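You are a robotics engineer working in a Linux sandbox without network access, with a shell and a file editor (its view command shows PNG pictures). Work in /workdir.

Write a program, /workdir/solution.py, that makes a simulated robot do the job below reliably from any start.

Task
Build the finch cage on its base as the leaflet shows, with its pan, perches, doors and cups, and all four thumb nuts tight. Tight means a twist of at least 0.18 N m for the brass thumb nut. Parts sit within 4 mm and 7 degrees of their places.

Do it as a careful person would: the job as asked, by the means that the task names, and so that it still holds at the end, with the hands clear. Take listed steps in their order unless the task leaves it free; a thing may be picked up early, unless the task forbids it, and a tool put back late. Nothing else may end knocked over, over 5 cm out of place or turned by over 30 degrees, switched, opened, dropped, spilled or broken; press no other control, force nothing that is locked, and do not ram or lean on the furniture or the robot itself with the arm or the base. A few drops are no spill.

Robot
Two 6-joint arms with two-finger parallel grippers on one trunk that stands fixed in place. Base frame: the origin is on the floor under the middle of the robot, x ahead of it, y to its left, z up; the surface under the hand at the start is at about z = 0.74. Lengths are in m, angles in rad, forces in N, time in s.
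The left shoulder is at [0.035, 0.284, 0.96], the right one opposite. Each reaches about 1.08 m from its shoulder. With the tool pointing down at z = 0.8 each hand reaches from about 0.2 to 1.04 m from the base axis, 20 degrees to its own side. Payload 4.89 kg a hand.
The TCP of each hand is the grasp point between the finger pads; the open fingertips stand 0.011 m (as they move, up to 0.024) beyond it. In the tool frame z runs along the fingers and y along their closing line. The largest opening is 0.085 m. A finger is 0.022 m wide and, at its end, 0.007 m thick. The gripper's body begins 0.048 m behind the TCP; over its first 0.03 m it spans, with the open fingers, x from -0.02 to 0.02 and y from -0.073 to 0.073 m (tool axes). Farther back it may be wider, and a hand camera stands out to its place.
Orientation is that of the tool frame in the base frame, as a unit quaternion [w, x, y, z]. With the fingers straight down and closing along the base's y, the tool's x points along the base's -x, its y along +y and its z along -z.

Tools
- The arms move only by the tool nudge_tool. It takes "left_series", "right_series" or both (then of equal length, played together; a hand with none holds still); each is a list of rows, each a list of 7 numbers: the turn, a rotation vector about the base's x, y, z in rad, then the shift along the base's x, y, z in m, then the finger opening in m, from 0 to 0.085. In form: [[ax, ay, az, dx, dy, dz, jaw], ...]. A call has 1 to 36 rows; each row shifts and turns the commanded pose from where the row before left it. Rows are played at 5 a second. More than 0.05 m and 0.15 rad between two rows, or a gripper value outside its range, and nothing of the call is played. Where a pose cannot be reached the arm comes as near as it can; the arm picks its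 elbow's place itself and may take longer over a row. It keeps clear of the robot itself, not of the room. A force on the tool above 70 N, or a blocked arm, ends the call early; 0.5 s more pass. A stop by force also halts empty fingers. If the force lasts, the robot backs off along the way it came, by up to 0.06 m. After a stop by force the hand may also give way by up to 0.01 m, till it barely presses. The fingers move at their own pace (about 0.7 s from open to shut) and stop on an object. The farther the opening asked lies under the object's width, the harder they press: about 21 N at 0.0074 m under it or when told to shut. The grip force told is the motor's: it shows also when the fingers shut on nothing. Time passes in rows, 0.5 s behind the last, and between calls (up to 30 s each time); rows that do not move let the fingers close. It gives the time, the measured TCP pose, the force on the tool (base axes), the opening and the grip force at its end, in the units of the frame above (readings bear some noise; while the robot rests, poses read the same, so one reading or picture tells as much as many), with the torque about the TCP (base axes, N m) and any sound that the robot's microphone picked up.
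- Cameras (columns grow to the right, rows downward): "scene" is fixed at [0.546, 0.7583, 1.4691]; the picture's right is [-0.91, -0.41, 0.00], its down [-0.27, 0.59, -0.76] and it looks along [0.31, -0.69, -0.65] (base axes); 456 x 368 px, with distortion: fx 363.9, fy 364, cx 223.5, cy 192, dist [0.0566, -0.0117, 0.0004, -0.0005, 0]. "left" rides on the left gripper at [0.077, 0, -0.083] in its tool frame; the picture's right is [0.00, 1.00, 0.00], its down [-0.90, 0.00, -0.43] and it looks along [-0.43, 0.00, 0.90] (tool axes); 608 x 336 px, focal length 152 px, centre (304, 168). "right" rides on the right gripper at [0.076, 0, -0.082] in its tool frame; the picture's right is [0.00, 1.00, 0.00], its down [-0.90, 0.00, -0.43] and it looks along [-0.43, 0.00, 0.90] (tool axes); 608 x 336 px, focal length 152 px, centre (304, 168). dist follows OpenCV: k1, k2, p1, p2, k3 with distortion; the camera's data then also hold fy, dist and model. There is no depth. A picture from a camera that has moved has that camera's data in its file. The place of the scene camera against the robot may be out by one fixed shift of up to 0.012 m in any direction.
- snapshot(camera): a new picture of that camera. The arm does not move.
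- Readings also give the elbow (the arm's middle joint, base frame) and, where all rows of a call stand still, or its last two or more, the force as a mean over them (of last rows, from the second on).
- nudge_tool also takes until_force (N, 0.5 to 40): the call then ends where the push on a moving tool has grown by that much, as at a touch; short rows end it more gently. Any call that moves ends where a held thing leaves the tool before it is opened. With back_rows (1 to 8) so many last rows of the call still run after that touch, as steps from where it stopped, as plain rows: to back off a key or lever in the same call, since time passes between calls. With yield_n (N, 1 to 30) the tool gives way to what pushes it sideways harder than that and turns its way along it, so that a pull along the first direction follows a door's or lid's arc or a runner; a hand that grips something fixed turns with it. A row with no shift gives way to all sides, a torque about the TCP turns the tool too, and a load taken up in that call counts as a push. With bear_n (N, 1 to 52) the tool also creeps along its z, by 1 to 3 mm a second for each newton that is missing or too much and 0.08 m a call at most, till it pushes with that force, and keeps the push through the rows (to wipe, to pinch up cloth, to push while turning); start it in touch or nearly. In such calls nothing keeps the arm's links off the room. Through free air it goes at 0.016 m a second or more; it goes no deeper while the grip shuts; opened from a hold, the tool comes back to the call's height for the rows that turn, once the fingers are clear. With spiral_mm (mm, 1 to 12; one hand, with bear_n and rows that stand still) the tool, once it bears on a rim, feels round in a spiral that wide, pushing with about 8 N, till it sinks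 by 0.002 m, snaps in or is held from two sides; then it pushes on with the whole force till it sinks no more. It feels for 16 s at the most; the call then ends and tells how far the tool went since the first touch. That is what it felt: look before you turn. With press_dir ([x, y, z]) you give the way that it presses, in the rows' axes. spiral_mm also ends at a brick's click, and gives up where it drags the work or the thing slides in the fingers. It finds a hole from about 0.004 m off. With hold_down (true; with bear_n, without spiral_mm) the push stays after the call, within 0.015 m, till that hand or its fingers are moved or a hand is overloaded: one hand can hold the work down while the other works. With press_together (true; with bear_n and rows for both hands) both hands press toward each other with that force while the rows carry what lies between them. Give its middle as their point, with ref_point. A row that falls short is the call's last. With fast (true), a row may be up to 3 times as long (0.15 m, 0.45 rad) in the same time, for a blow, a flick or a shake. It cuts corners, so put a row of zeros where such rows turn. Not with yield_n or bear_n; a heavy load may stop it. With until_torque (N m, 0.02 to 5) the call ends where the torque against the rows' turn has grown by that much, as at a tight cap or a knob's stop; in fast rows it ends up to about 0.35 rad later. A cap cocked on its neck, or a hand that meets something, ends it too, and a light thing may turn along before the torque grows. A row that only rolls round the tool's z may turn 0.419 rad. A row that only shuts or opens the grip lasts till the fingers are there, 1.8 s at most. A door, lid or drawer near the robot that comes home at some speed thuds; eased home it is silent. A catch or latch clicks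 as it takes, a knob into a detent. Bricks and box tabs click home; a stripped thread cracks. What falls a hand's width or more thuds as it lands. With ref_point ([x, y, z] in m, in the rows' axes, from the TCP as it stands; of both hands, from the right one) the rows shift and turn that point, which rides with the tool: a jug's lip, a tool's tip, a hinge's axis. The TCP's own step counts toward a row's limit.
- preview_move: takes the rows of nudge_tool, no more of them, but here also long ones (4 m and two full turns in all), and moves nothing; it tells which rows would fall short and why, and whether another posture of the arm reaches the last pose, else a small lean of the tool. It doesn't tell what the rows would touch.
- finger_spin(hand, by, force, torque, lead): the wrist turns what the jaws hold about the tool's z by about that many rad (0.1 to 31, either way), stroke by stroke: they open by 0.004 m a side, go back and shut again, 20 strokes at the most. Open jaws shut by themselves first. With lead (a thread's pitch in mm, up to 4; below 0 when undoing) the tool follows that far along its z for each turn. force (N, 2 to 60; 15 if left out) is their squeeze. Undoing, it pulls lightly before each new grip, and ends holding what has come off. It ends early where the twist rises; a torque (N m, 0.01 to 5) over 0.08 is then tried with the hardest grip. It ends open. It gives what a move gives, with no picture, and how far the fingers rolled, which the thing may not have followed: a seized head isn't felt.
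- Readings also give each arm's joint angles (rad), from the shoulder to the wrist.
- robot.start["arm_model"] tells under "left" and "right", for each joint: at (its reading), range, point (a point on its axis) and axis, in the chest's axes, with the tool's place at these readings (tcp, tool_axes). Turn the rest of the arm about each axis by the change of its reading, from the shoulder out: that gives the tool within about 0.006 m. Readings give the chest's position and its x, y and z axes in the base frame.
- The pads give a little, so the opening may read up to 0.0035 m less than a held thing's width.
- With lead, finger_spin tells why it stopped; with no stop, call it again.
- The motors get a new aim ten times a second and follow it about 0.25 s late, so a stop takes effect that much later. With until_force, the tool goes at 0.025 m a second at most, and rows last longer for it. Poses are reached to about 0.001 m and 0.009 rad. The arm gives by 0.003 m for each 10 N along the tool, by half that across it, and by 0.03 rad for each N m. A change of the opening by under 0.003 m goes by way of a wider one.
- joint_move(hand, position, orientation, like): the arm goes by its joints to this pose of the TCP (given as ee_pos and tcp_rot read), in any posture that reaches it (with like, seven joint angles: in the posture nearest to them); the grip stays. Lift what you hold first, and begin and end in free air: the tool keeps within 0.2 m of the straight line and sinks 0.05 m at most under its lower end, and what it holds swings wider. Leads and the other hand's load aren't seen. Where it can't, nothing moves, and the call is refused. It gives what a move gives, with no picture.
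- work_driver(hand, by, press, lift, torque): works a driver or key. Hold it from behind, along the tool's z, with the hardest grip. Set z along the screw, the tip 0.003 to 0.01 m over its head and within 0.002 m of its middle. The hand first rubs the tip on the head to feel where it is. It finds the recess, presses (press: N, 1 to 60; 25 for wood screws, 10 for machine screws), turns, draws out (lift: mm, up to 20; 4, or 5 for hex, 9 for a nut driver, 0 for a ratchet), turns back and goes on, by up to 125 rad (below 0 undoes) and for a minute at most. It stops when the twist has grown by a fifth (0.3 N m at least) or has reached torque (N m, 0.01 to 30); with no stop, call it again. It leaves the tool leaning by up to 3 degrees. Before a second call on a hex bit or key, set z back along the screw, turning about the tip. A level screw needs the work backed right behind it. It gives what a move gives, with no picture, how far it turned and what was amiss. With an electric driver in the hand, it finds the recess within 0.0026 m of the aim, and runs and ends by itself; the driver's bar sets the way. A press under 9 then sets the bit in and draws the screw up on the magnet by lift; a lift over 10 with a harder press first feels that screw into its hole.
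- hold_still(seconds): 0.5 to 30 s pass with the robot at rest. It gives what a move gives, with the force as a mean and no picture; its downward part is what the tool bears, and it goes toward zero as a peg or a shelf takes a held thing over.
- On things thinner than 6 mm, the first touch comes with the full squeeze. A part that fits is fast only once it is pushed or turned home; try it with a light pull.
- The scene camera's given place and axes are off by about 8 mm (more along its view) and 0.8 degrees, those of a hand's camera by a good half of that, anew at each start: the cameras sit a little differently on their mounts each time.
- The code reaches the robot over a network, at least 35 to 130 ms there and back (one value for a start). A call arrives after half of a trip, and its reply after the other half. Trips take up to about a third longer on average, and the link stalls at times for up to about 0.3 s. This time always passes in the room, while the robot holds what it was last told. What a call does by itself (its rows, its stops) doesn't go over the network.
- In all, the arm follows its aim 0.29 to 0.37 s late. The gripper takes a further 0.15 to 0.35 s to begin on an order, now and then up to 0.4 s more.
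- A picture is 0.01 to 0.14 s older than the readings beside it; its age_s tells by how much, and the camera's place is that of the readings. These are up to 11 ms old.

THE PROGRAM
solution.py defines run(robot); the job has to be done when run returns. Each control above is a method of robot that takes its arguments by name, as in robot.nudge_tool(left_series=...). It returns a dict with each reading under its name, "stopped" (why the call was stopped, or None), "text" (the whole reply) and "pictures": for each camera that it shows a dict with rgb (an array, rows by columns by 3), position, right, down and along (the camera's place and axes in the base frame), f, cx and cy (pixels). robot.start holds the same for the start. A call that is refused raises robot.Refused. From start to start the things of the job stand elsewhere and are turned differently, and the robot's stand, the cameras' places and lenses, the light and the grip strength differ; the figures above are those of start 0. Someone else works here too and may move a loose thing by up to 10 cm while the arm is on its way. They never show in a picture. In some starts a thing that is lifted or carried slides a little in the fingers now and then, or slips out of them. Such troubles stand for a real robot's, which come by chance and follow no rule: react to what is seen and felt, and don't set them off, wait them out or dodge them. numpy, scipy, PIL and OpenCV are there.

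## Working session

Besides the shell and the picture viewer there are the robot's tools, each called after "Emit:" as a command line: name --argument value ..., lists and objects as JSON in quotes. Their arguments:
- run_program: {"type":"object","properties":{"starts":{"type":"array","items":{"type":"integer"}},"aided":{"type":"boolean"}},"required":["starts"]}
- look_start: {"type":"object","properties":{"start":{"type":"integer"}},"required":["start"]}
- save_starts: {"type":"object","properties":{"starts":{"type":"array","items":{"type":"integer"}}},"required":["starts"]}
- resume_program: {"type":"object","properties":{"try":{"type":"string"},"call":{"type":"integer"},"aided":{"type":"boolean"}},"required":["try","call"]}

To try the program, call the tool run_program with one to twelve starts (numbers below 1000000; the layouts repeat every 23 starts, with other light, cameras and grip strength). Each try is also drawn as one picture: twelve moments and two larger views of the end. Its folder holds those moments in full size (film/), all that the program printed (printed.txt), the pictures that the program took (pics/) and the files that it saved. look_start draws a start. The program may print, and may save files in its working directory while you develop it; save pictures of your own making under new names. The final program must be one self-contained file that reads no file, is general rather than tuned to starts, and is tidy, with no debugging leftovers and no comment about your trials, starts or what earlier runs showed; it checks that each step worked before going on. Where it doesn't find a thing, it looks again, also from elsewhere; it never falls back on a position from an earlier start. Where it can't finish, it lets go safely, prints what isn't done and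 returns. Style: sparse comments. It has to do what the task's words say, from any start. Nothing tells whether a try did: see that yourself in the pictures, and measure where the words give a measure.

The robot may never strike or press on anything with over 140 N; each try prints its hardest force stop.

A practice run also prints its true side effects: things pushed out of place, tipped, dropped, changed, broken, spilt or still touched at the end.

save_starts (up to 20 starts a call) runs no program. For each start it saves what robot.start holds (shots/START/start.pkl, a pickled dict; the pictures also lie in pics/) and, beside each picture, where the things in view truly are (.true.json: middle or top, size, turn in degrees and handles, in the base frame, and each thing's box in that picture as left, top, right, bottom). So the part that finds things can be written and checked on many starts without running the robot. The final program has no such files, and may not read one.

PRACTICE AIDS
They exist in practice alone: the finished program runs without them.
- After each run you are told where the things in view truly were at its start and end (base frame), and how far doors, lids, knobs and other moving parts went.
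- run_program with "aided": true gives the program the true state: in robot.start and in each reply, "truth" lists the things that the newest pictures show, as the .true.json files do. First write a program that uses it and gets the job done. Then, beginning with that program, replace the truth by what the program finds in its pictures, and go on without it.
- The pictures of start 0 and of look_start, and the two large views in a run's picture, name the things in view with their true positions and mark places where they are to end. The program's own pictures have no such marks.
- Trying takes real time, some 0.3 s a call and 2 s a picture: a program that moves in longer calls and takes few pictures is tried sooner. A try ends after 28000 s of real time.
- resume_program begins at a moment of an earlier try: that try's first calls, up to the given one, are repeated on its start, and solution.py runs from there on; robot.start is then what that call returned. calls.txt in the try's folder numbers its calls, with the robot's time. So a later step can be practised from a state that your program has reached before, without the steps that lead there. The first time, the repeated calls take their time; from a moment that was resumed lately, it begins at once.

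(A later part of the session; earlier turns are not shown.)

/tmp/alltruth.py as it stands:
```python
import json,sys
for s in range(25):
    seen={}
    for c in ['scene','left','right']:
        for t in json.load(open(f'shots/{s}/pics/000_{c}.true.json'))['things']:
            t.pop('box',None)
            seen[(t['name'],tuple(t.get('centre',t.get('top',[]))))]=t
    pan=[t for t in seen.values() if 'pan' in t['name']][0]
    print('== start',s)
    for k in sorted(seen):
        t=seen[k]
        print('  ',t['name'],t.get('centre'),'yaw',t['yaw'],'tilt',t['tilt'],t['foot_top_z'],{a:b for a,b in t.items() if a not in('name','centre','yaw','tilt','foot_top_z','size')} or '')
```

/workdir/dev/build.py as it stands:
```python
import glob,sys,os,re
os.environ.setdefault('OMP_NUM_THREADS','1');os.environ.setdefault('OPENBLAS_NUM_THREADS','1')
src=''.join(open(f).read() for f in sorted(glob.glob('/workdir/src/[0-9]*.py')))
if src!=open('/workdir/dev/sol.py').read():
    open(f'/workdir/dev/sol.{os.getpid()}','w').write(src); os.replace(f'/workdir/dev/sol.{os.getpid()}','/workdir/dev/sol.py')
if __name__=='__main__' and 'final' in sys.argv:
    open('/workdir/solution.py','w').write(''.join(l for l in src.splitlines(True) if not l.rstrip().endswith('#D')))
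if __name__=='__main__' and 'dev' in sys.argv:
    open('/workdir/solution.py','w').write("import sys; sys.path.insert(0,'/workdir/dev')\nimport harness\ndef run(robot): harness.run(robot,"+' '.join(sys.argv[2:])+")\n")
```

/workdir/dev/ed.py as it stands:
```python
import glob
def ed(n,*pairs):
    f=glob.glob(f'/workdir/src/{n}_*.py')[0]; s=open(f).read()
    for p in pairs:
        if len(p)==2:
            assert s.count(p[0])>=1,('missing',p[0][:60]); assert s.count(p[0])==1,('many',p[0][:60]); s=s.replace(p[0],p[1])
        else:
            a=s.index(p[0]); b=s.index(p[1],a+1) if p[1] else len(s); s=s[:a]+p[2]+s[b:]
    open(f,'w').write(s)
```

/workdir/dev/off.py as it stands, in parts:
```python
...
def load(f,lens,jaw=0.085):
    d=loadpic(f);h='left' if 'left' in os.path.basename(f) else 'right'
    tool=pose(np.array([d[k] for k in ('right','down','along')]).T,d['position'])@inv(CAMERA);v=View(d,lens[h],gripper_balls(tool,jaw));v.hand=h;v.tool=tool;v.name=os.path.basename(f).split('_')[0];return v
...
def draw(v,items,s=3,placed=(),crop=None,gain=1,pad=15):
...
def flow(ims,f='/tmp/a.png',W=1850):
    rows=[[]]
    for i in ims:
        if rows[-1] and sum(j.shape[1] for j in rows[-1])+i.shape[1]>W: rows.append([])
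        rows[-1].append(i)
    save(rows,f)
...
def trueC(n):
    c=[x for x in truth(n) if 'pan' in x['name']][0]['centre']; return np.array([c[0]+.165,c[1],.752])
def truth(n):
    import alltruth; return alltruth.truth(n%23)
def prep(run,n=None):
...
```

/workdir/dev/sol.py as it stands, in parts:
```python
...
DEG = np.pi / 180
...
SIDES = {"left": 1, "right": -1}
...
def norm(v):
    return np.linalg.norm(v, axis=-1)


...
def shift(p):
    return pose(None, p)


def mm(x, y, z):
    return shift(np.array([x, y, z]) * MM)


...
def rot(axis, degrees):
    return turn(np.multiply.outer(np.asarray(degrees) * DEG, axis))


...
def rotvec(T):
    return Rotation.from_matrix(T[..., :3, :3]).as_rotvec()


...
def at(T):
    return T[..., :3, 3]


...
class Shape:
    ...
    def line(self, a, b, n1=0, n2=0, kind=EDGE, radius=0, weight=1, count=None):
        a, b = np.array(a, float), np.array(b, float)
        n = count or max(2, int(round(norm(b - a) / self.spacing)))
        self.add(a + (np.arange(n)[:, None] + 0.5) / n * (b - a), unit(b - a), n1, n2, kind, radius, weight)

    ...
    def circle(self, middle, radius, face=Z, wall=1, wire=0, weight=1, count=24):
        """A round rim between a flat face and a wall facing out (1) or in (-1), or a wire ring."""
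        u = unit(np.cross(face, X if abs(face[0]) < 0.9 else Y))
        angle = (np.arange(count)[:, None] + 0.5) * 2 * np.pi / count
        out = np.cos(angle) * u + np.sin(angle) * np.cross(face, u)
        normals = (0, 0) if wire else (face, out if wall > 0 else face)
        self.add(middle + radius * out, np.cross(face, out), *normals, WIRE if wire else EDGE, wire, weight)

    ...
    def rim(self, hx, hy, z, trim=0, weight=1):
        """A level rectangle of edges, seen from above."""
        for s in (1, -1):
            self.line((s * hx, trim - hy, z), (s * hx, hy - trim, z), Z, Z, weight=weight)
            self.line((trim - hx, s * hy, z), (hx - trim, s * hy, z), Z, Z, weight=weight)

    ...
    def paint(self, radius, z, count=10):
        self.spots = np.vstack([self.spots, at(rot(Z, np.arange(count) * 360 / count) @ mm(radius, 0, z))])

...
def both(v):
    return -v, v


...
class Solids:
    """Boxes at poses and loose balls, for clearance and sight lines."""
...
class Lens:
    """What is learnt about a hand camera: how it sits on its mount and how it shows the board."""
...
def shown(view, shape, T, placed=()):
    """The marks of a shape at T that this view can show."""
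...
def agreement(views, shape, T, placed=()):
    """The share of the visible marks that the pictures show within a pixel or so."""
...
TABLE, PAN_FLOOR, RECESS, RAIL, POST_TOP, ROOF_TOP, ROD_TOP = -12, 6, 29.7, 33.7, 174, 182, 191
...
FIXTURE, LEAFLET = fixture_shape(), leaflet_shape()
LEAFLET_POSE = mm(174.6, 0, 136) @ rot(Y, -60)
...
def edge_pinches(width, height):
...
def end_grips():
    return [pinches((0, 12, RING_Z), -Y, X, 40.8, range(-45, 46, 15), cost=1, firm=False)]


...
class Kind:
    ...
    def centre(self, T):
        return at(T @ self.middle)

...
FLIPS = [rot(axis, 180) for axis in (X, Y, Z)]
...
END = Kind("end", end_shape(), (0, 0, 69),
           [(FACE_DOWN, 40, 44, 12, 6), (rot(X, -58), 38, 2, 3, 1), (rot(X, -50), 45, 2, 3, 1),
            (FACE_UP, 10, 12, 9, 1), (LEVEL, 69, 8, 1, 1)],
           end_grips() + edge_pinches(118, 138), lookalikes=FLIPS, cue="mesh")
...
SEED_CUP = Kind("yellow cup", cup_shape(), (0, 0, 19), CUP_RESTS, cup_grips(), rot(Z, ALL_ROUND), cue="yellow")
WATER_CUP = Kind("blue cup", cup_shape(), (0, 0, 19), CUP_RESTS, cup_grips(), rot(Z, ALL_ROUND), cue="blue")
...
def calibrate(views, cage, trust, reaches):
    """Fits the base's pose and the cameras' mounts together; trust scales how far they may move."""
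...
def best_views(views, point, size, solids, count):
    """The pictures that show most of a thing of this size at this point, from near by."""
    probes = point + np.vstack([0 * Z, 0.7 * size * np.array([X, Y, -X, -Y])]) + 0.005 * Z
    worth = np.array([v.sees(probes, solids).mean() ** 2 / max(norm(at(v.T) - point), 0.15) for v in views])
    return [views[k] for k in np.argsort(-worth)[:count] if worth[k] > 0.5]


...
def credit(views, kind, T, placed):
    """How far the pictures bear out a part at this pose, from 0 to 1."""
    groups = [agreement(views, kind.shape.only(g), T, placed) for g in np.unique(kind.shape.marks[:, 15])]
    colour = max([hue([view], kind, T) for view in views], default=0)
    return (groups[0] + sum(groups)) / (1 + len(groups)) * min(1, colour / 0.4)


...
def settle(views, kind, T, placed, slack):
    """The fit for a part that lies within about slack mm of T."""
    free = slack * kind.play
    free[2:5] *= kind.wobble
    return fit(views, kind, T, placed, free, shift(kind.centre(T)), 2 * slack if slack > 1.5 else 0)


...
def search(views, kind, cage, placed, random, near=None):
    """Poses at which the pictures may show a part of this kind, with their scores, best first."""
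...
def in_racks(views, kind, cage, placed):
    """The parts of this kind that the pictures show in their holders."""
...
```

View /workdir/runs/016_start2/film.png

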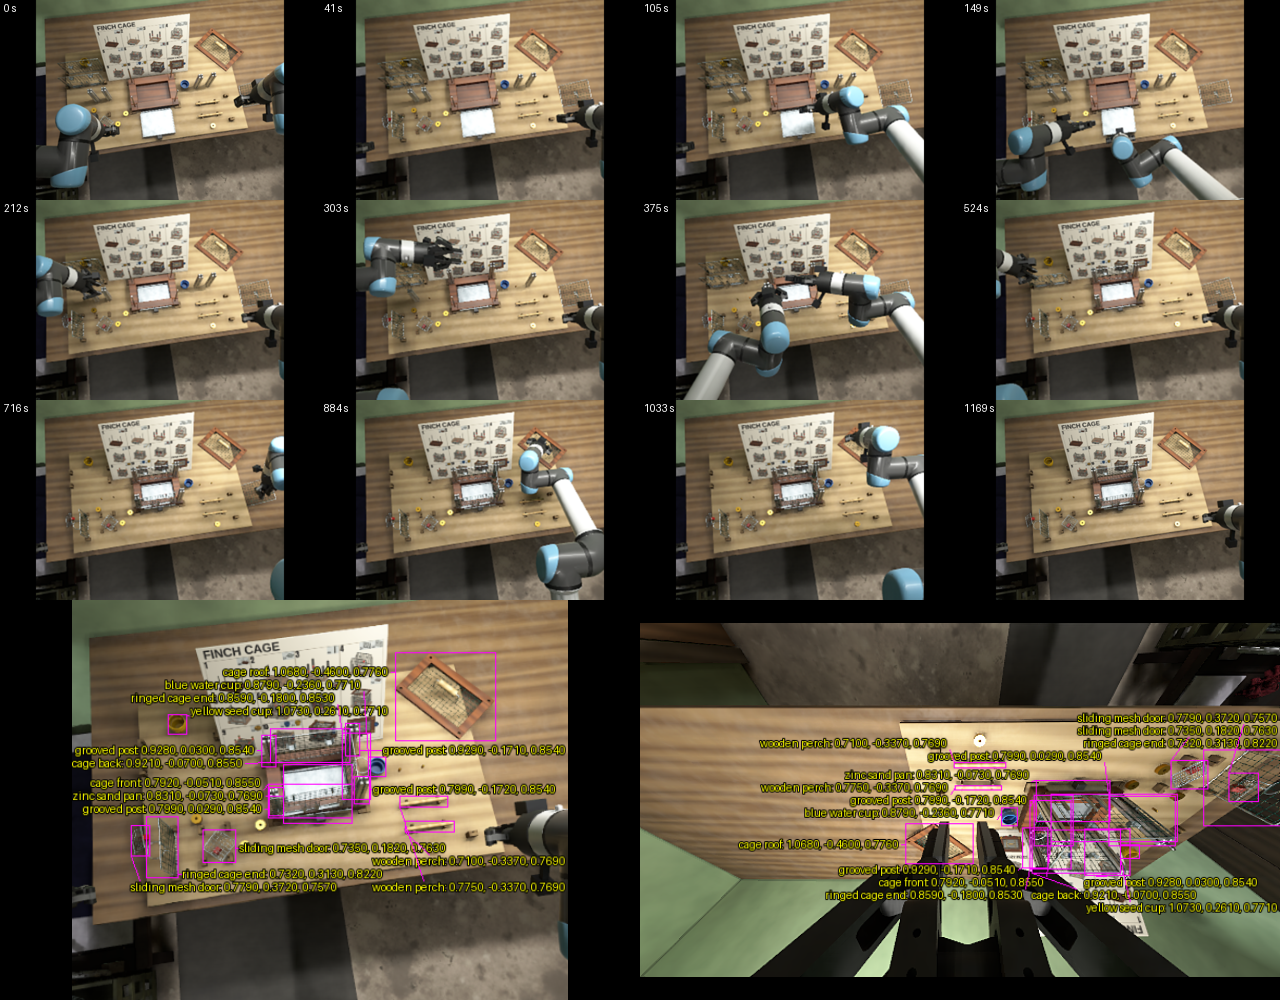

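```bash
cd /workdir/dev
cat >> off.py <<'E'
def calls(run):
    fs=[f for f in sorted(glob.glob(f'/workdir/runs/{run}/pics/*.png'),key=lambda f:int(os.path.basename(f).split('_')[0])) if not os.path.basename(f).startswith('000')]
    cs=[int(l.split()[0]) for l in open(f'/workdir/runs/{run}/calls.txt') if 'snapshot' in l]
    return dict(zip(cs[-len(fs):],fs))
def ckstate(run,call=None):
    ck=pickle.load(open(f'/workdir/runs/{run}/ck.pkl','rb')); k=max(c for c in ck if call is None or c<=call or c==min(ck)); d=ck[k][1]
    L={}
    for h,v in zip(SIDES,d['hands']): L[h]=Lens(); L[h].mount,L[h].board=v[1],v[2]
    return d['cage'],L,d
E
cat > /tmp/t3.py <<'E'
from off import *
for run,n in (('016_start6',6),('016_start8',8)):
    C,L,d=ckstate(run,60); P=calls(run); TC=shift(trueC(n))
    print(run,(at(C)-at(TC))*1e3,rotvec(C)*1e3,[(at(l.mount)*1e3,rotvec(l.mount)/DEG) for l in L.values()])
    V=[load(f,L) for f in list(P.values())[::1]]
    V=[v for v in V if len(shown(v,FIXTURE,C))>100 and agreement([v],FIXTURE,C)>0.55][:45]
    print(len(V))
    C2=calibrate(V,C,.6,(3,2,1.5)); print((at(C2)-at(TC))*1e3,rotvec(C2)*1e3,[(at(l.mount)*1e3,rotvec(l.mount)/DEG) for l in L.values()])
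    del V
E
python3 - < /tmp/t3.py; cat fitfix.py; cat ../runs/016_start8/pics/020_left.json
```

```text
016_start6 [ 0.4  -0.07 -0.79] [ 0.08 -0.17  0.89] [(array([2.44, 5.2 , 1.68]), array([ 0.12,  0.18, -0.07])), (array([-0.7 ,  0.66, -4.45]), array([0.19, 0.01, 0.08]))]
45
[ 0.7   0.05 -0.64] [ 0.06 -0.29  0.62] [(array([2.69, 5.19, 1.53]), array([ 0.07,  0.18, -0.07])), (array([-0.69,  0.89, -4.43]), array([0.19, 0.02, 0.08]))]
016_start8 [-0.3   0.26 -1.57] [-0.11 -0.14  1.19] [(array([-1.91, -1.08,  4.3 ]), array([-0.19, -0.41, -0.3 ])), (array([ 2.24,  3.23, -5.83]), array([-0.09,  0.63, -0.54]))]
45
[-0.5  -0.18 -1.31] [-0.47  0.07 -0.57] [(array([-1.89, -0.88,  4.34]), array([-0.15, -0.49, -0.2 ])), (array([ 2.06,  3.55, -6.  ]), array([-0.04,  0.61, -0.52]))]
from off import *
import ba
G=dict(hx=83,hy=118,top=33,ix=48,iy=83,rx=65,ry=100,rr=2.4,bx=-245,by=440,lx0=99.6,lz0=6.2,lx1=249.6,lz1=265.7,ly=210,rec=29,cx=53,cy=89,sy=83,sz=23,fl=6)
def fixture(g):
    s=Shape(12);globals().update(g)
    L=lambda a,b,n1=Z,n2=Z,c=12,**k:s.line(a,b,n1,n2,count=c,**k)
    for a in both(1):
        L((a*hx,-85,top),(a*hx,85,top));L((-50,a*hy,top),(50,a*hy,top))
        L((a*ix,-78,top),(a*ix,78,top));L((-45,a*iy,top),(45,a*iy,top))
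        L((-240,a*by,0),(200,a*by,0),c=20)
        L((lx0,a*ly,lz0),(lx1,a*ly,lz1),-X,-X,c=24)
        L((-60,a*hy,0),(60,a*hy,0),a*Y,a*Y)
        L((-hx,a*sy,8),(-hx,a*sy,18),-X,-X,3)
        for b in both(1):
            s.wire((a*rx,b*ry,45),(a*rx,b*ry,175),radius=rr,count=14)
            L((a*hx,b*92,rec),(a*hx,b*113,rec),c=3);L((a*56,b*hy,rec),(a*77,b*hy,rec),c=3)
            L((a*cx,b*92,top),(a*cx,b*113,top),c=3);L((a*56,b*cy,top),(a*77,b*cy,top),c=3)
    L((bx,-430,0),(bx,430,0),c=40)
    L((lx0,-200,lz0),(lx0,200,lz0),c=20);L((lx1,-200,lz1),(lx1,200,lz1),-X,-X,c=20)
    L((-hx,-78,sz),(-hx,78,sz),-X,-X)
    s.solid(both(79),both(115),(0,27))
    return s
runs={'005_start2':(860,-50),'006_start0':(910,0),'006_start9':(860,100),'006_start13':(910,0)}
out={}
for run,o in runs.items():
    M={h:twist(ba.calib(sorted(glob.glob(f'../runs/{run}/pics/*{h}.png')))[:6]) for h in SIDES}
    V=views(run,mount=M);O=mm(*o,752);keys=list(G)
    g0=np.array([G[k] for k in keys],float);cache={}
    def shp(x):
        k=x.tobytes()
        if k not in cache: cache[k]=fixture(dict(zip(keys,g0+x))).marks
        return cache[k]
    s0=fixture(G);s0.marks[:,15]=np.arange(len(s0.marks));S=[]
    for v in V:
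        idx=shown(v,s0,O)[:,15].astype(int)
        k=0 if v.hand=='left' else 6
        if len(idx):S.append((v,lambda x,v=v,idx=idx,k=k:(shp(x[14:])[idx],inv(v.T@twist(x[k:k+6]))@O@mm(x[12],x[13],0))))
    x,e=align(S,np.r_[[.003]*12,[0.1]*2,[0.5]*len(keys)],(5,4,3,2,1.5,1.5))
    for h,k in (('left',0),('right',6)): M[h]=M[h]@twist(x[k:k+6]);print(h,at(M[h])*1000,rotvec(M[h])*1000,e[k:k+6]*1000)
    print(run,x[12:14],' '.join(f'{k}={a:.1f}' for k,a in zip(keys,g0+x[14:])))
    out[run]=M
pickle.dump(out,open('mounts.pkl','wb'))
{"position": [0.7972, 0.2667, 1.0224], "right": [0.957, 0.1592, 0.2428], "down": [-0.1156, -0.558, 0.8218], "along": [0.2663, -0.8145, -0.5155], "f": 151.6, "cx": 304.0, "cy": 168.0, "age_s": 0.022}
```

```bash
cd /workdir/dev && cat > /tmp/t3.py <<'E'
from off import *
ims=[]
for run,cs in (('016_start8',(123,124,156,157)),('016_start0',(448,449,67,68))):
    C,L,d=ckstate(run,60); P=calls(run)
    for c in cs:
        v=load(P[c],L); v.name=str(c)+v.hand; ims.append(draw(v,[],1.5))
flow(ims)
E
python3 - < /tmp/t3.py
```

```text
(no output)
```

View /tmp/a.png

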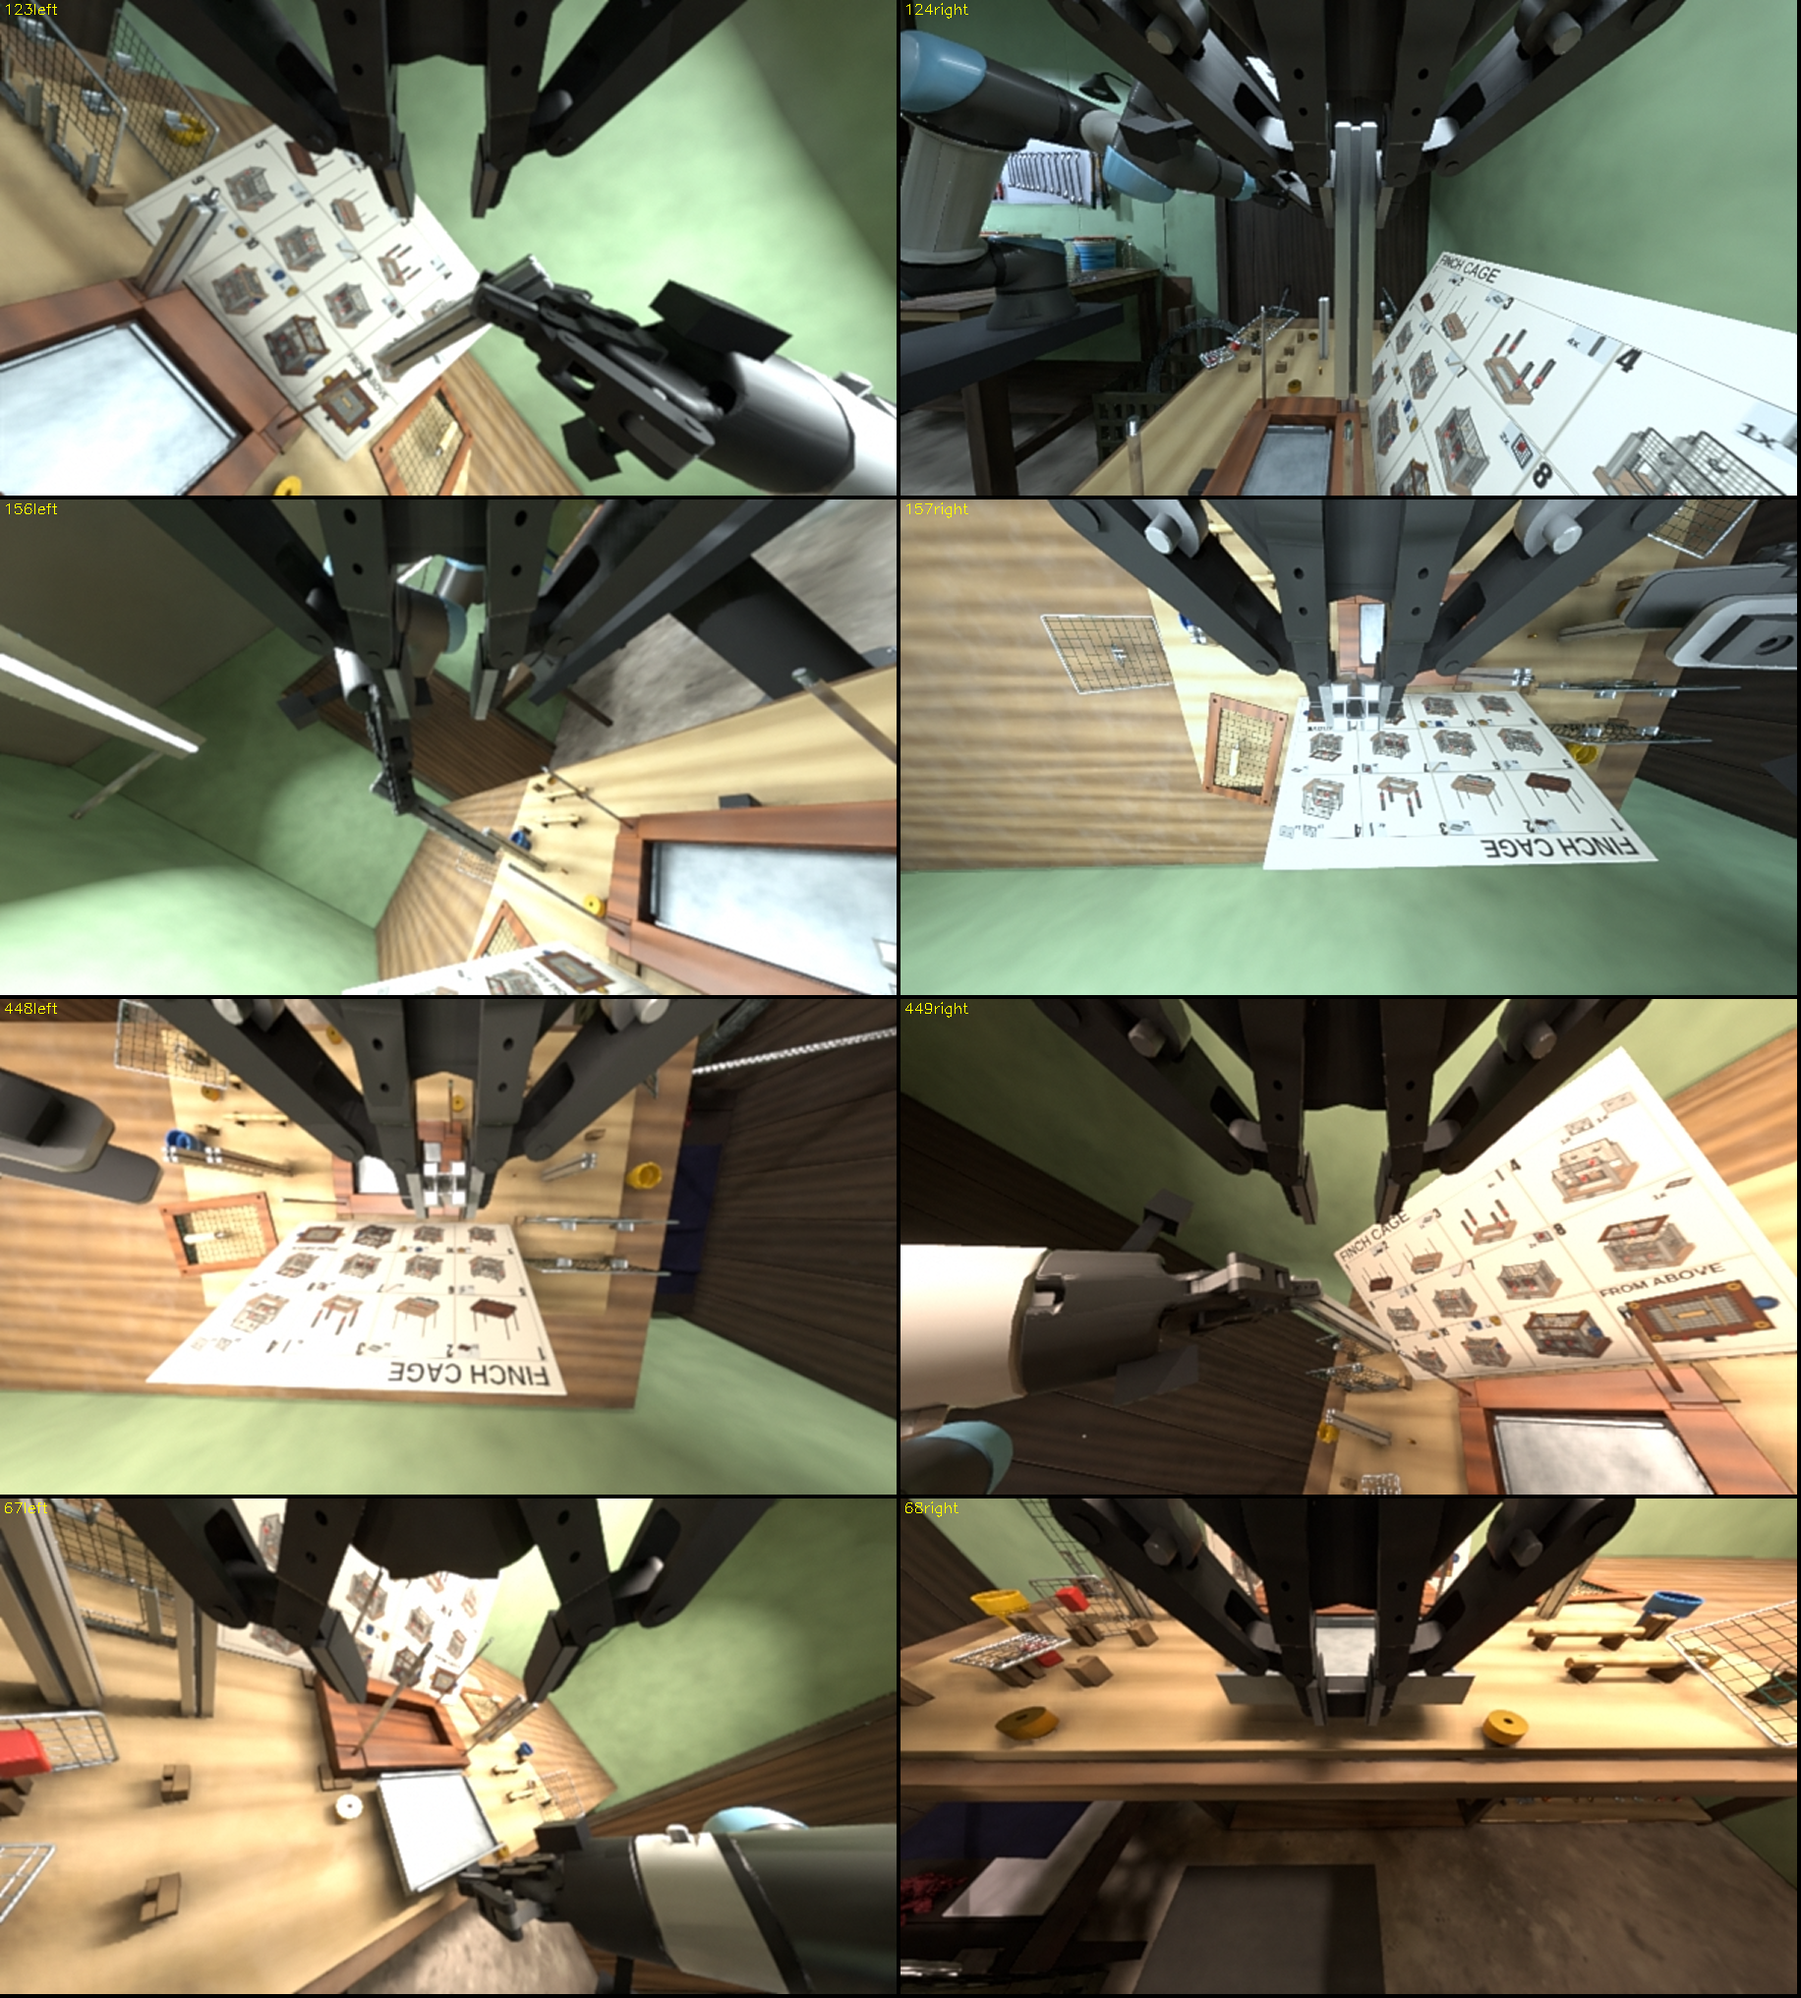

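```bash
cd /workdir/runs && python3 - <<'E'
import ast,re
for r in ('016_start0','016_start2','016_start6','016_start8'):
    T={}
    for l in open(r+'/truth.txt'):
        n,x=l.split(' ',1); p=[x for x in ast.literal_eval(x) if 'pan' in x[0]]
        if p: T[int(n)]=p[0][1:]
    out=[]
    for l in open(r+'/log.txt'):
        if '== rear' in l: break
        m=re.match(r'(\d+) probe (\d+) (\S+)',l)
        if m:
            c,y,t=T[int(m[1])]; out.append((round(c[2]*1000)-769,round((c[1]-T[1][0][1])*1000),y+90,t,round(float(m[3]))))
    print(r,sorted(set(out)))
E
```

```text
016_start0 [(-4, -2, 0.0, 1, -3), (-3, -6, -1.0, 2, -4), (-3, -3, -2.0, 2, -2), (-3, -3, -1.0, 2, -2), (-2, -6, -3.0, 2, -4), (-2, -5, -3.0, 2, -4), (-2, -5, -2.0, 2, -1), (-2, -3, -1.0, 2, -1), (-2, 1, 0.0, 2, -3), (-2, 2, 0.0, 1, -3), (-1, -3, -2.0, 2, -2), (-1, -2, -3.0, 2, -4), (-1, -2, -2.0, 2, -2), (-1, -2, -1.0, 3, -3), (-1, -1, 0.0, 1, 13), (0, -6, -2.0, 2, -2), (0, -4, -1.0, 2, -3), (0, -3, -2.0, 2, -2), (0, -2, -2.0, 2, -2), (0, -2, -2.0, 3, -4), (0, -2, 0.0, 1, 13), (0, -1, -2.0, 2, -2), (0, -1, -1.0, 2, -2), (0, -1, -1.0, 2, -1), (0, -1, -1.0, 3, -1), (0, 0, -2.0, 1, -2), (0, 0, -1.0, 2, -1), (0, 1, 0.0, 1, 13), (1, -4, -2.0, 1, -1), (1, -1, -1.0, 1, -1), (1, -1, -1.0, 2, 0), (1, 0, 1.0, 0, 13), (1, 1, -2.0, 2, -2), (2, -6, -3.0, 2, -3), (2, -6, -2.0, 2, -1), (2, -5, -2.0, 2, -2), (2, -4, -2.0, 2, -2), (2, -3, -2.0, 2, -2), (2, -2, -2.0, 2, -2), (2, -2, 0.0, 2, -4), (2, -1, -2.0, 2, -1), (2, 0, -1.0, 2, -2), (3, -5, -3.0, 2, 4), (4, -2, -2.0, 2, 10)]
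016_start2 [(0, -5, -1.0, 2, -1), (0, -3, -2.0, 2, -2), (0, -2, -2.0, 2, -1), (1, -4, -2.0, 2, -1), (1, -2, -2.0, 1, -1), (1, -2, -1.0, 2, -1), (2, -2, -2.0, 2, -1), (3, -5, -2.0, 2, 4), (3, -3, -2.0, 1, 8), (4, -2, -2.0, 2, 12)]
016_start6 [(2, 0, 0.0, 2, 0), (3, 0, 0.0, 1, 13)]
016_start8 [(1, -1, 0.0, 1, 1), (4, 0, 0.0, 0, 13)]
```

```bash
cd /workdir/dev && cat stock.py alltruth.py && python3 - <<'E'
from off import *
for n in range(23):
    C=trueC(n)
    print(n,*[f"{x['name'].split()[-1] if 'cup' not in x['name'] else x['name'][:4]}{((np.array(x['centre'])-C)*1e3).round().astype(int).tolist()}y{x.get('yaw'):.0f}t{x.get('tilt')}".replace(' ','') for x in truth(n) if any(k in x['name'] for k in ('end','door','cup'))])
E
```

```text
# run take_stock offline on survey pictures; compare with truth; save layouts to dev/layouts.pkl
from off import *
import harness,re
harness.F=open('/dev/null','w')
class R0:
    start=pickle.load(open('/workdir/shots/0/start.pkl','rb')); Refused=RuntimeError
KEY={'pan':'pan','post':'post','front':'front','back':'back','perch':'perch','roof':'roof','door':'door','end':'end','yellow cup':'yellow','blue cup':'blue'}
def boxmid(kind,T):
    B=kind.shape.boxes; return carry(T,((B[:,:3]-B[:,3:6]).min(0)+(B[:,:3]+B[:,3:6]).max(0))[None]/2)[0]
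if __name__=='__main__':
  for run in sys.argv[1:]:
    n=int(run.split('start')[1])%23; V,C=prep(run,26); b=Builder(R0); b.cage=C; b.unseen=[]; t=time.time(); b.take_stock(V); out=[]
    for p in b.parts:
        if p.T is None: out.append('NO '+p.kind.name); continue
        if p.kind.name in KEY:
            d,tt=min((norm(boxmid(p.kind,p.T)-x['centre']),x['tilt']) for x in truth(n) if KEY[p.kind.name] in x['name'].split())
            tilt=np.arccos(min(1,p.T[2,2]))/DEG
            if d>.003 or (abs(tilt-tt)>3 and p.kind is not PERCH): out.append(f'{p.kind.name} off {d*1e3:.0f} t{tilt:.0f}/{tt}')
    print(run,f'{time.time()-t:.0f}s',(at(C)-trueC(n))*1e3,rotvec(C)*1e3,out,flush=True)
    os.makedirs('layouts',exist_ok=True); pickle.dump((C,[p.T for p in b.parts]),open(f'layouts/{n}.pkl','wb'))
import json,sys
import numpy as np
def truth(s):
    seen={}
    for c in ['scene','left','right']:
        for t in json.load(open(f'/workdir/shots/{s}/pics/000_{c}.true.json'))['things']:
            t.pop('box',None)
            seen[(t['name'],tuple(t.get('centre',t.get('top',[]))))]=t
    return [seen[k] for k in sorted(seen)]
if __name__=='__main__':
  for nm in ['pan','post','front','back','perch','roof','end','door','blue','yellow']:
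    print('=====',nm)
    for s in range(25):
        T=truth(s)
        pan=[t for t in T if 'pan' in t['name']]
        o=np.array(pan[0]['centre']); o[2]=0
        if nm=='pan': o*=0
        print(s,' | '.join('%s y%d t%d'%(' '.join('%d'%round(v*1000) for v in np.array(t['centre'])-o),t['yaw'],t['tilt']) for t in T if nm in t['name']))
  print(set(t['name'] for s in range(25) for t in truth(s)))
0 blue[-40,-398,19]y-101t0 end[-191,413,16]y6t50 end[-186,-376,20]y3t68 door[-141,306,11]y76t91 door[-73,286,30]y-72t3 yell[5,466,7]y16t0
1 blue[3,-478,7]y136t73 end[-152,-400,20]y14t67 end[-100,470,8]y100t64 door[-218,255,11]y151t90 door[-33,321,11]y-126t90 yell[220,338,19]y-149t0
2 blue[15,-165,19]y-131t0 end[-130,392,68]y-180t3 end[-82,-518,6]y-4t58 door[-127,254,11]y-132t90 door[-81,439,5]y10t42 yell[211,331,19]y76t0
3 blue[-114,-394,19]y-178t0 end[-180,-427,24]y-73t83 end[-126,377,18]y179t58 door[-172,269,11]y-3t90 door[-40,466,-1]y84t90 yell[38,470,7]y-46t0
4 blue[-219,-289,19]y-65t0 end[-196,441,16]y14t50 end[-140,-449,8]y46t66 door[-75,309,11]y-171t91 door[10,441,-1]y-158t90 yell[-68,429,19]y-90t0
5 blue[-137,-144,19]y6t0 end[-193,243,18]y165t58 end[-107,-389,22]y-3t72 door[-12,162,8]y-22t60 door[19,400,11]y96t90 yell[-105,473,7]y84t0
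6 blue[-209,-272,19]y-63t0 end[-144,-443,8]y-33t66 end[-104,269,20]y-139t68 door[-235,254,11]y-28t90 door[-47,277,11]y92t90 yell[28,362,19]y-139t0
7 blue[14,-412,19]y-62t0 end[-154,401,21]y-179t68 end[-144,-480,6]y-133t58 door[-120,218,11]y2t91 door[-35,325,11]y-154t90 yell[-31,487,7]y37t73
8 blue[-33,-352,19]y-99t0 end[-157,376,21]y147t70 end[16,-516,6]y5t58 door[-226,250,11]y-42t90 door[-211,320,8]y-28t60 yell[224,362,19]y65t0
9 blue[49,-468,8]y-176t71 end[-181,336,18]y-73t58 end[-137,-487,11]y-73t90 door[28,388,11]y-155t90 door[74,476,-4]y179t60 yell[-73,192,19]y165t0
10 blue[-206,-268,19]y-166t0 end[-186,-474,6]y167t58 end[-92,397,20]y-123t66 door[-230,296,11]y79t90 door[55,283,11]y-86t90 yell[25,457,7]y-118t0
11 blue[-6,-435,19]y-162t0 end[-163,-432,16]y-164t50 end[-54,420,24]y-119t83 door[-219,152,11]y139t90 door[-202,302,11]y83t90 yell[22,381,19]y-156t0
12 blue[36,-417,19]y-22t0 end[-110,-416,18]y93t58 end[-87,382,20]y-143t67 door[-219,259,11]y-121t90 door[-81,269,11]y164t90 yell[-9,163,19]y58t0
13 blue[18,-435,19]y-166t0 end[-199,-441,22]y29t90 end[-156,355,18]y-80t58 door[-200,124,11]y173t90 door[-69,197,10]y167t81 yell[-109,456,7]y-91t0
14 blue[14,-461,7]y-64t0 end[-164,383,18]y-66t58 end[-118,-488,6]y-158t58 door[-236,259,11]y-45t90 door[-168,203,11]y29t90 yell[229,287,19]y6t0
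15 blue[3,-469,7]y-64t0 end[-191,207,20]y-137t68 end[-134,-513,6]y-2t58 door[-128,209,11]y89t90 door[-51,211,8]y-100t60 yell[-5,430,19]y-150t0
16 blue[-228,-172,19]y-150t0 end[-201,428,16]y-3t50 end[-132,-521,6]y7t58 door[-117,192,11]y-172t90 door[-56,304,8]y-22t60 yell[-27,439,19]y-52t0
17 blue[-1,-477,7]y63t0 end[-200,316,18]y-177t58 end[-1,-468,29]y3t49 door[-156,431,11]y175t90 door[-105,170,11]y49t90 yell[239,337,19]y-173t0
18 blue[-27,-424,19]y169t0 end[-184,-441,16]y-149t50 end[-92,366,21]y-156t71 door[-186,337,10]y-125t56 door[-80,165,8]y175t60 yell[-241,319,19]y79t0
19 blue[16,-158,19]y-90t0 end[-119,396,16]y-8t50 end[-50,-484,6]y154t58 door[-198,258,11]y-141t90 door[-81,157,11]y-90t90 yell[1,472,7]y-45t73
20 blue[-233,-321,19]y-22t0 end[-147,-456,16]y-169t50 end[-34,410,18]y-92t58 door[-46,265,11]y-27t90 door[30,184,11]y89t90 yell[-202,436,19]y30t0
21 blue[-18,-390,19]y104t0 end[-107,483,6]y-46t58 end[-89,-472,8]y-73t65 door[-222,236,11]y-24t90 door[-7,372,8]y104t60 yell[-184,330,19]y88t0
22 blue[-64,-460,7]y-49t0 end[-177,-439,10]y-20t77 end[-115,521,6]y172t58 door[-228,157,11]y108t90 door[-42,240,8]y-122t60 yell[-237,301,19]y43t0
```

```bash
cd /workdir/dev && python3 - <<'E'
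from ed import ed
ed(40,("    s.rim(48, 83, RAIL, trim=4)\n    s.rim(83, 118, RAIL, trim=33)","    s.rim(48, 83, 33, trim=4)\n    s.rim(83, 118, 33, trim=33)"),
("s.line((a * 83, b * 91, RECESS), (a * 83, b * 115, RECESS), Z, Z)","s.line((a * 83, b * 91, 29), (a * 83, b * 115, 29), Z, Z)"),
("s.line((a * 56, b * 118, RECESS), (a * 80, b * 118, RECESS), Z, Z)","s.line((a * 56, b * 118, 29), (a * 80, b * 118, 29), Z, Z)"))
E
rm /tmp/cal_*; cat > /tmp/t3.py <<'E'
from off import *
ims=[]
for run,n in (('016_start2',2),('015_start23',0),('007_start22',22)):
    V,C=prep(run,26); print((at(C)-trueC(n))*1e3)
    c=[x for x in truth(n) if 'blue' in x['name']][0]['centre']; T=shift(c)@mm(0,0,-19)
    pl=[(FIXTURE.boxes,C)]
    B=best_views(V,np.array(c),.03,Solids(pl),5)
    print(credit(B,WATER_CUP,T,pl),settle(B,WATER_CUP,T,pl,1)[0],[(round(s,2),WATER_CUP.centre(U)*1e3-np.array(c)*1e3,U[2,2]) for s,U in search(V,WATER_CUP,C,pl,np.random.default_rng(0))[:1]])
    for v in B[:4]: ims+= [draw(v,[(WATER_CUP.shape,T)],6,crop='auto',pad=5)]
flow(ims,W=1400)
E
python3 - < /tmp/t3.py
```

```text
[-0.47  0.25 -0.86]
0.4309842775256967 0.4490016500572073 [(np.float64(0.45), array([12.58,  0.62, -1.04]), np.float64(0.32391498771408184))]
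[-0.18  0.   -0.3 ]
0.49728699599250226 0.5054369248104184 [(np.float64(0.33), array([ 4.96, -3.18, -0.89]), np.float64(-0.99999938300236))]
[-0.25  0.45 -1.12]
0.41095246801583923 0.42124149917018894 [(np.float64(0.34), array([ 3.42, -4.7 , -1.45]), np.float64(-0.999928238927022))]
```

View /tmp/a.png

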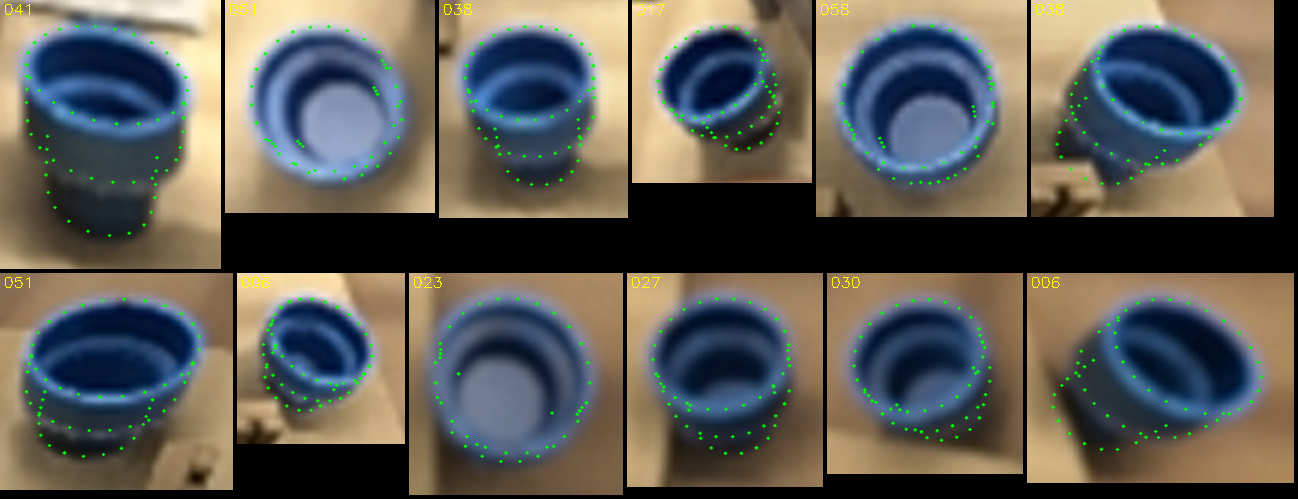

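```bash
cd /workdir/dev && python3 - <<'E'
from ed import ed
ed(40,("""    s.circle(37.5 * Z, 20.6, wire=1.3, weight=1.5)
""","""    s.circle(38 * Z, 21.8, weight=1.5)
    s.circle(38 * Z, 18.8, wall=-1)
"""),("""    s.circle(20.8 * Z, 19.8, -Z)
    for radius, z in ((13, 1), (19.5, 22), (21, 37)):
        s.paint(radius, z, 12)
""","""    s.circle(20.3 * Z, 19.8, -Z, weight=0.5, count=16)
    s.paint(19.5, 37, 16)
    s.paint(10, 24, 6)
"""))
ed(42,("""end_grips() + edge_pinches(118, 138), lookalikes=FLIPS, cue="mesh")""","""end_grips() + edge_pinches(118, 138), lookalikes=FLIPS, cue="mesh",
           racks=[mm(-131, 365 * s, 0) @ rot(Z, 90 - 90 * s) for s in both(1)])"""))
E
cat > /tmp/t4.py <<'E'
from off import *
import stock
for run in RUNS:
    n=int(run.split('start')[1])%23
    V,C=prep(run,26); pl=[(FIXTURE.boxes,C),(LEAFLET.boxes,C@LEAFLET_POSE)]; out=[]
    for K,nm in ((WATER_CUP,'blue'),(SEED_CUP,'yellow')):
        x=[x for x in truth(n) if nm in x['name']][0]
        f=search(V,K,C,pl,np.random.default_rng(0))
        out+=[nm]+[f"{s:.2f}/{norm(K.centre(U)-x['centre'])*1e3:.0f}mm/t{np.arccos(min(1,U[2,2]))/DEG-x['tilt']:.0f}" for s,U in f[:2]]
    print(run,(at(C)-trueC(n))*1e3,*out,'rack',[round(s,2) for s,_ in in_racks(V,END,C,pl)],flush=True)
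E
A="'016_start0','016_start2','016_start6','016_start8','015_start23','007_start1','007_start3','007_start4','007_start5'"; B="'007_start7','007_start9','007_start13','007_start14','007_start17','007_start18','007_start21','007_start22'"
echo "RUNS=($A)" > /tmp/A; echo "RUNS=($B)" > /tmp/B
(cat /tmp/A /tmp/t4.py | python3 - & cat /tmp/B /tmp/t4.py | python3 -; wait)
```

```text
007_start7 [ 0.36  0.31 -0.5 ] blue 0.65/1mm/t0 0.49/20mm/t75 yellow 0.70/2mm/t-1 0.51/25mm/t-1 rack []
016_start0 [-0.3   0.02 -0.7 ] blue 0.61/3mm/t2 0.57/19mm/t71 yellow 0.61/3mm/t1 0.50/22mm/t72 rack []
007_start9 [ 0.15 -0.24 -0.08] blue 0.75/1mm/t1 0.10/1114mm/t2 yellow 0.72/1mm/t1 0.42/22mm/t74 rack []
007_start13 [ 0.02 -0.97 -0.04] blue 0.67/1mm/t1 0.48/26mm/t70 yellow 0.73/1mm/t1 0.38/208mm/t75 rack []
016_start2 [-0.47  0.25 -0.86] blue 0.58/3mm/t2 0.45/23mm/t71 yellow 0.62/2mm/t1 0.57/19mm/t71 rack [np.float64(0.66)]
007_start14 [ 0.18 -0.57 -0.5 ] blue 0.70/1mm/t1 0.53/21mm/t72 yellow 0.52/4mm/t1 0.49/39mm/t74 rack []
016_start6 [-7.21 -8.39 -3.75] blue 0.47/11mm/t1 0.44/32mm/t72 yellow 0.61/11mm/t1 0.49/20mm/t73 rack []
007_start17 [ 0.88 -0.8  -0.14] blue 0.62/1mm/t2 0.52/25mm/t72 yellow 0.62/1mm/t1 0.52/28mm/t69 rack []
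007_start18 [-0.55 -0.29 -0.88] blue 0.60/2mm/t1 0.54/21mm/t71 yellow 0.65/2mm/t1 0.44/24mm/t71 rack []
016_start8 [-0.4   0.24 -0.9 ] blue 0.64/2mm/t0 0.40/24mm/t71 yellow 0.60/4mm/t1 0.58/20mm/t74 rack []
015_start23 [-0.18  0.   -0.3 ] blue 0.65/2mm/t1 0.51/20mm/t71 yellow 0.65/1mm/t1 0.54/22mm/t72 rack []
007_start21 [ 0.21 -0.39 -0.28] blue 0.62/1mm/t1 0.44/20mm/t74 yellow 0.68/0mm/t0 0.47/23mm/t72 rack []
007_start22 [-0.25  0.45 -1.12] blue 0.58/4mm/t2 0.52/19mm/t72 yellow 0.61/1mm/t1 0.36/257mm/t73 rack []
007_start1 [ 0.71  0.27 -0.77] blue 0.77/1mm/t1 0.11/1048mm/t-1 yellow 0.66/1mm/t1 0.56/24mm/t73 rack []
007_start3 [ 0.11  0.08 -0.93] blue 0.61/1mm/t1 0.46/27mm/t73 yellow 0.77/1mm/t1 0.51/26mm/t70 rack []
007_start4 [ 0.7   0.06 -0.5 ] blue 0.62/1mm/t1 0.06/919mm/t70 yellow 0.70/2mm/t1 0.49/23mm/t70 rack []
007_start5 [ 0.95 -1.07 -0.61] blue 0.66/2mm/t1 0.38/21mm/t72 yellow 0.76/1mm/t1 0.52/24mm/t71 rack []
```

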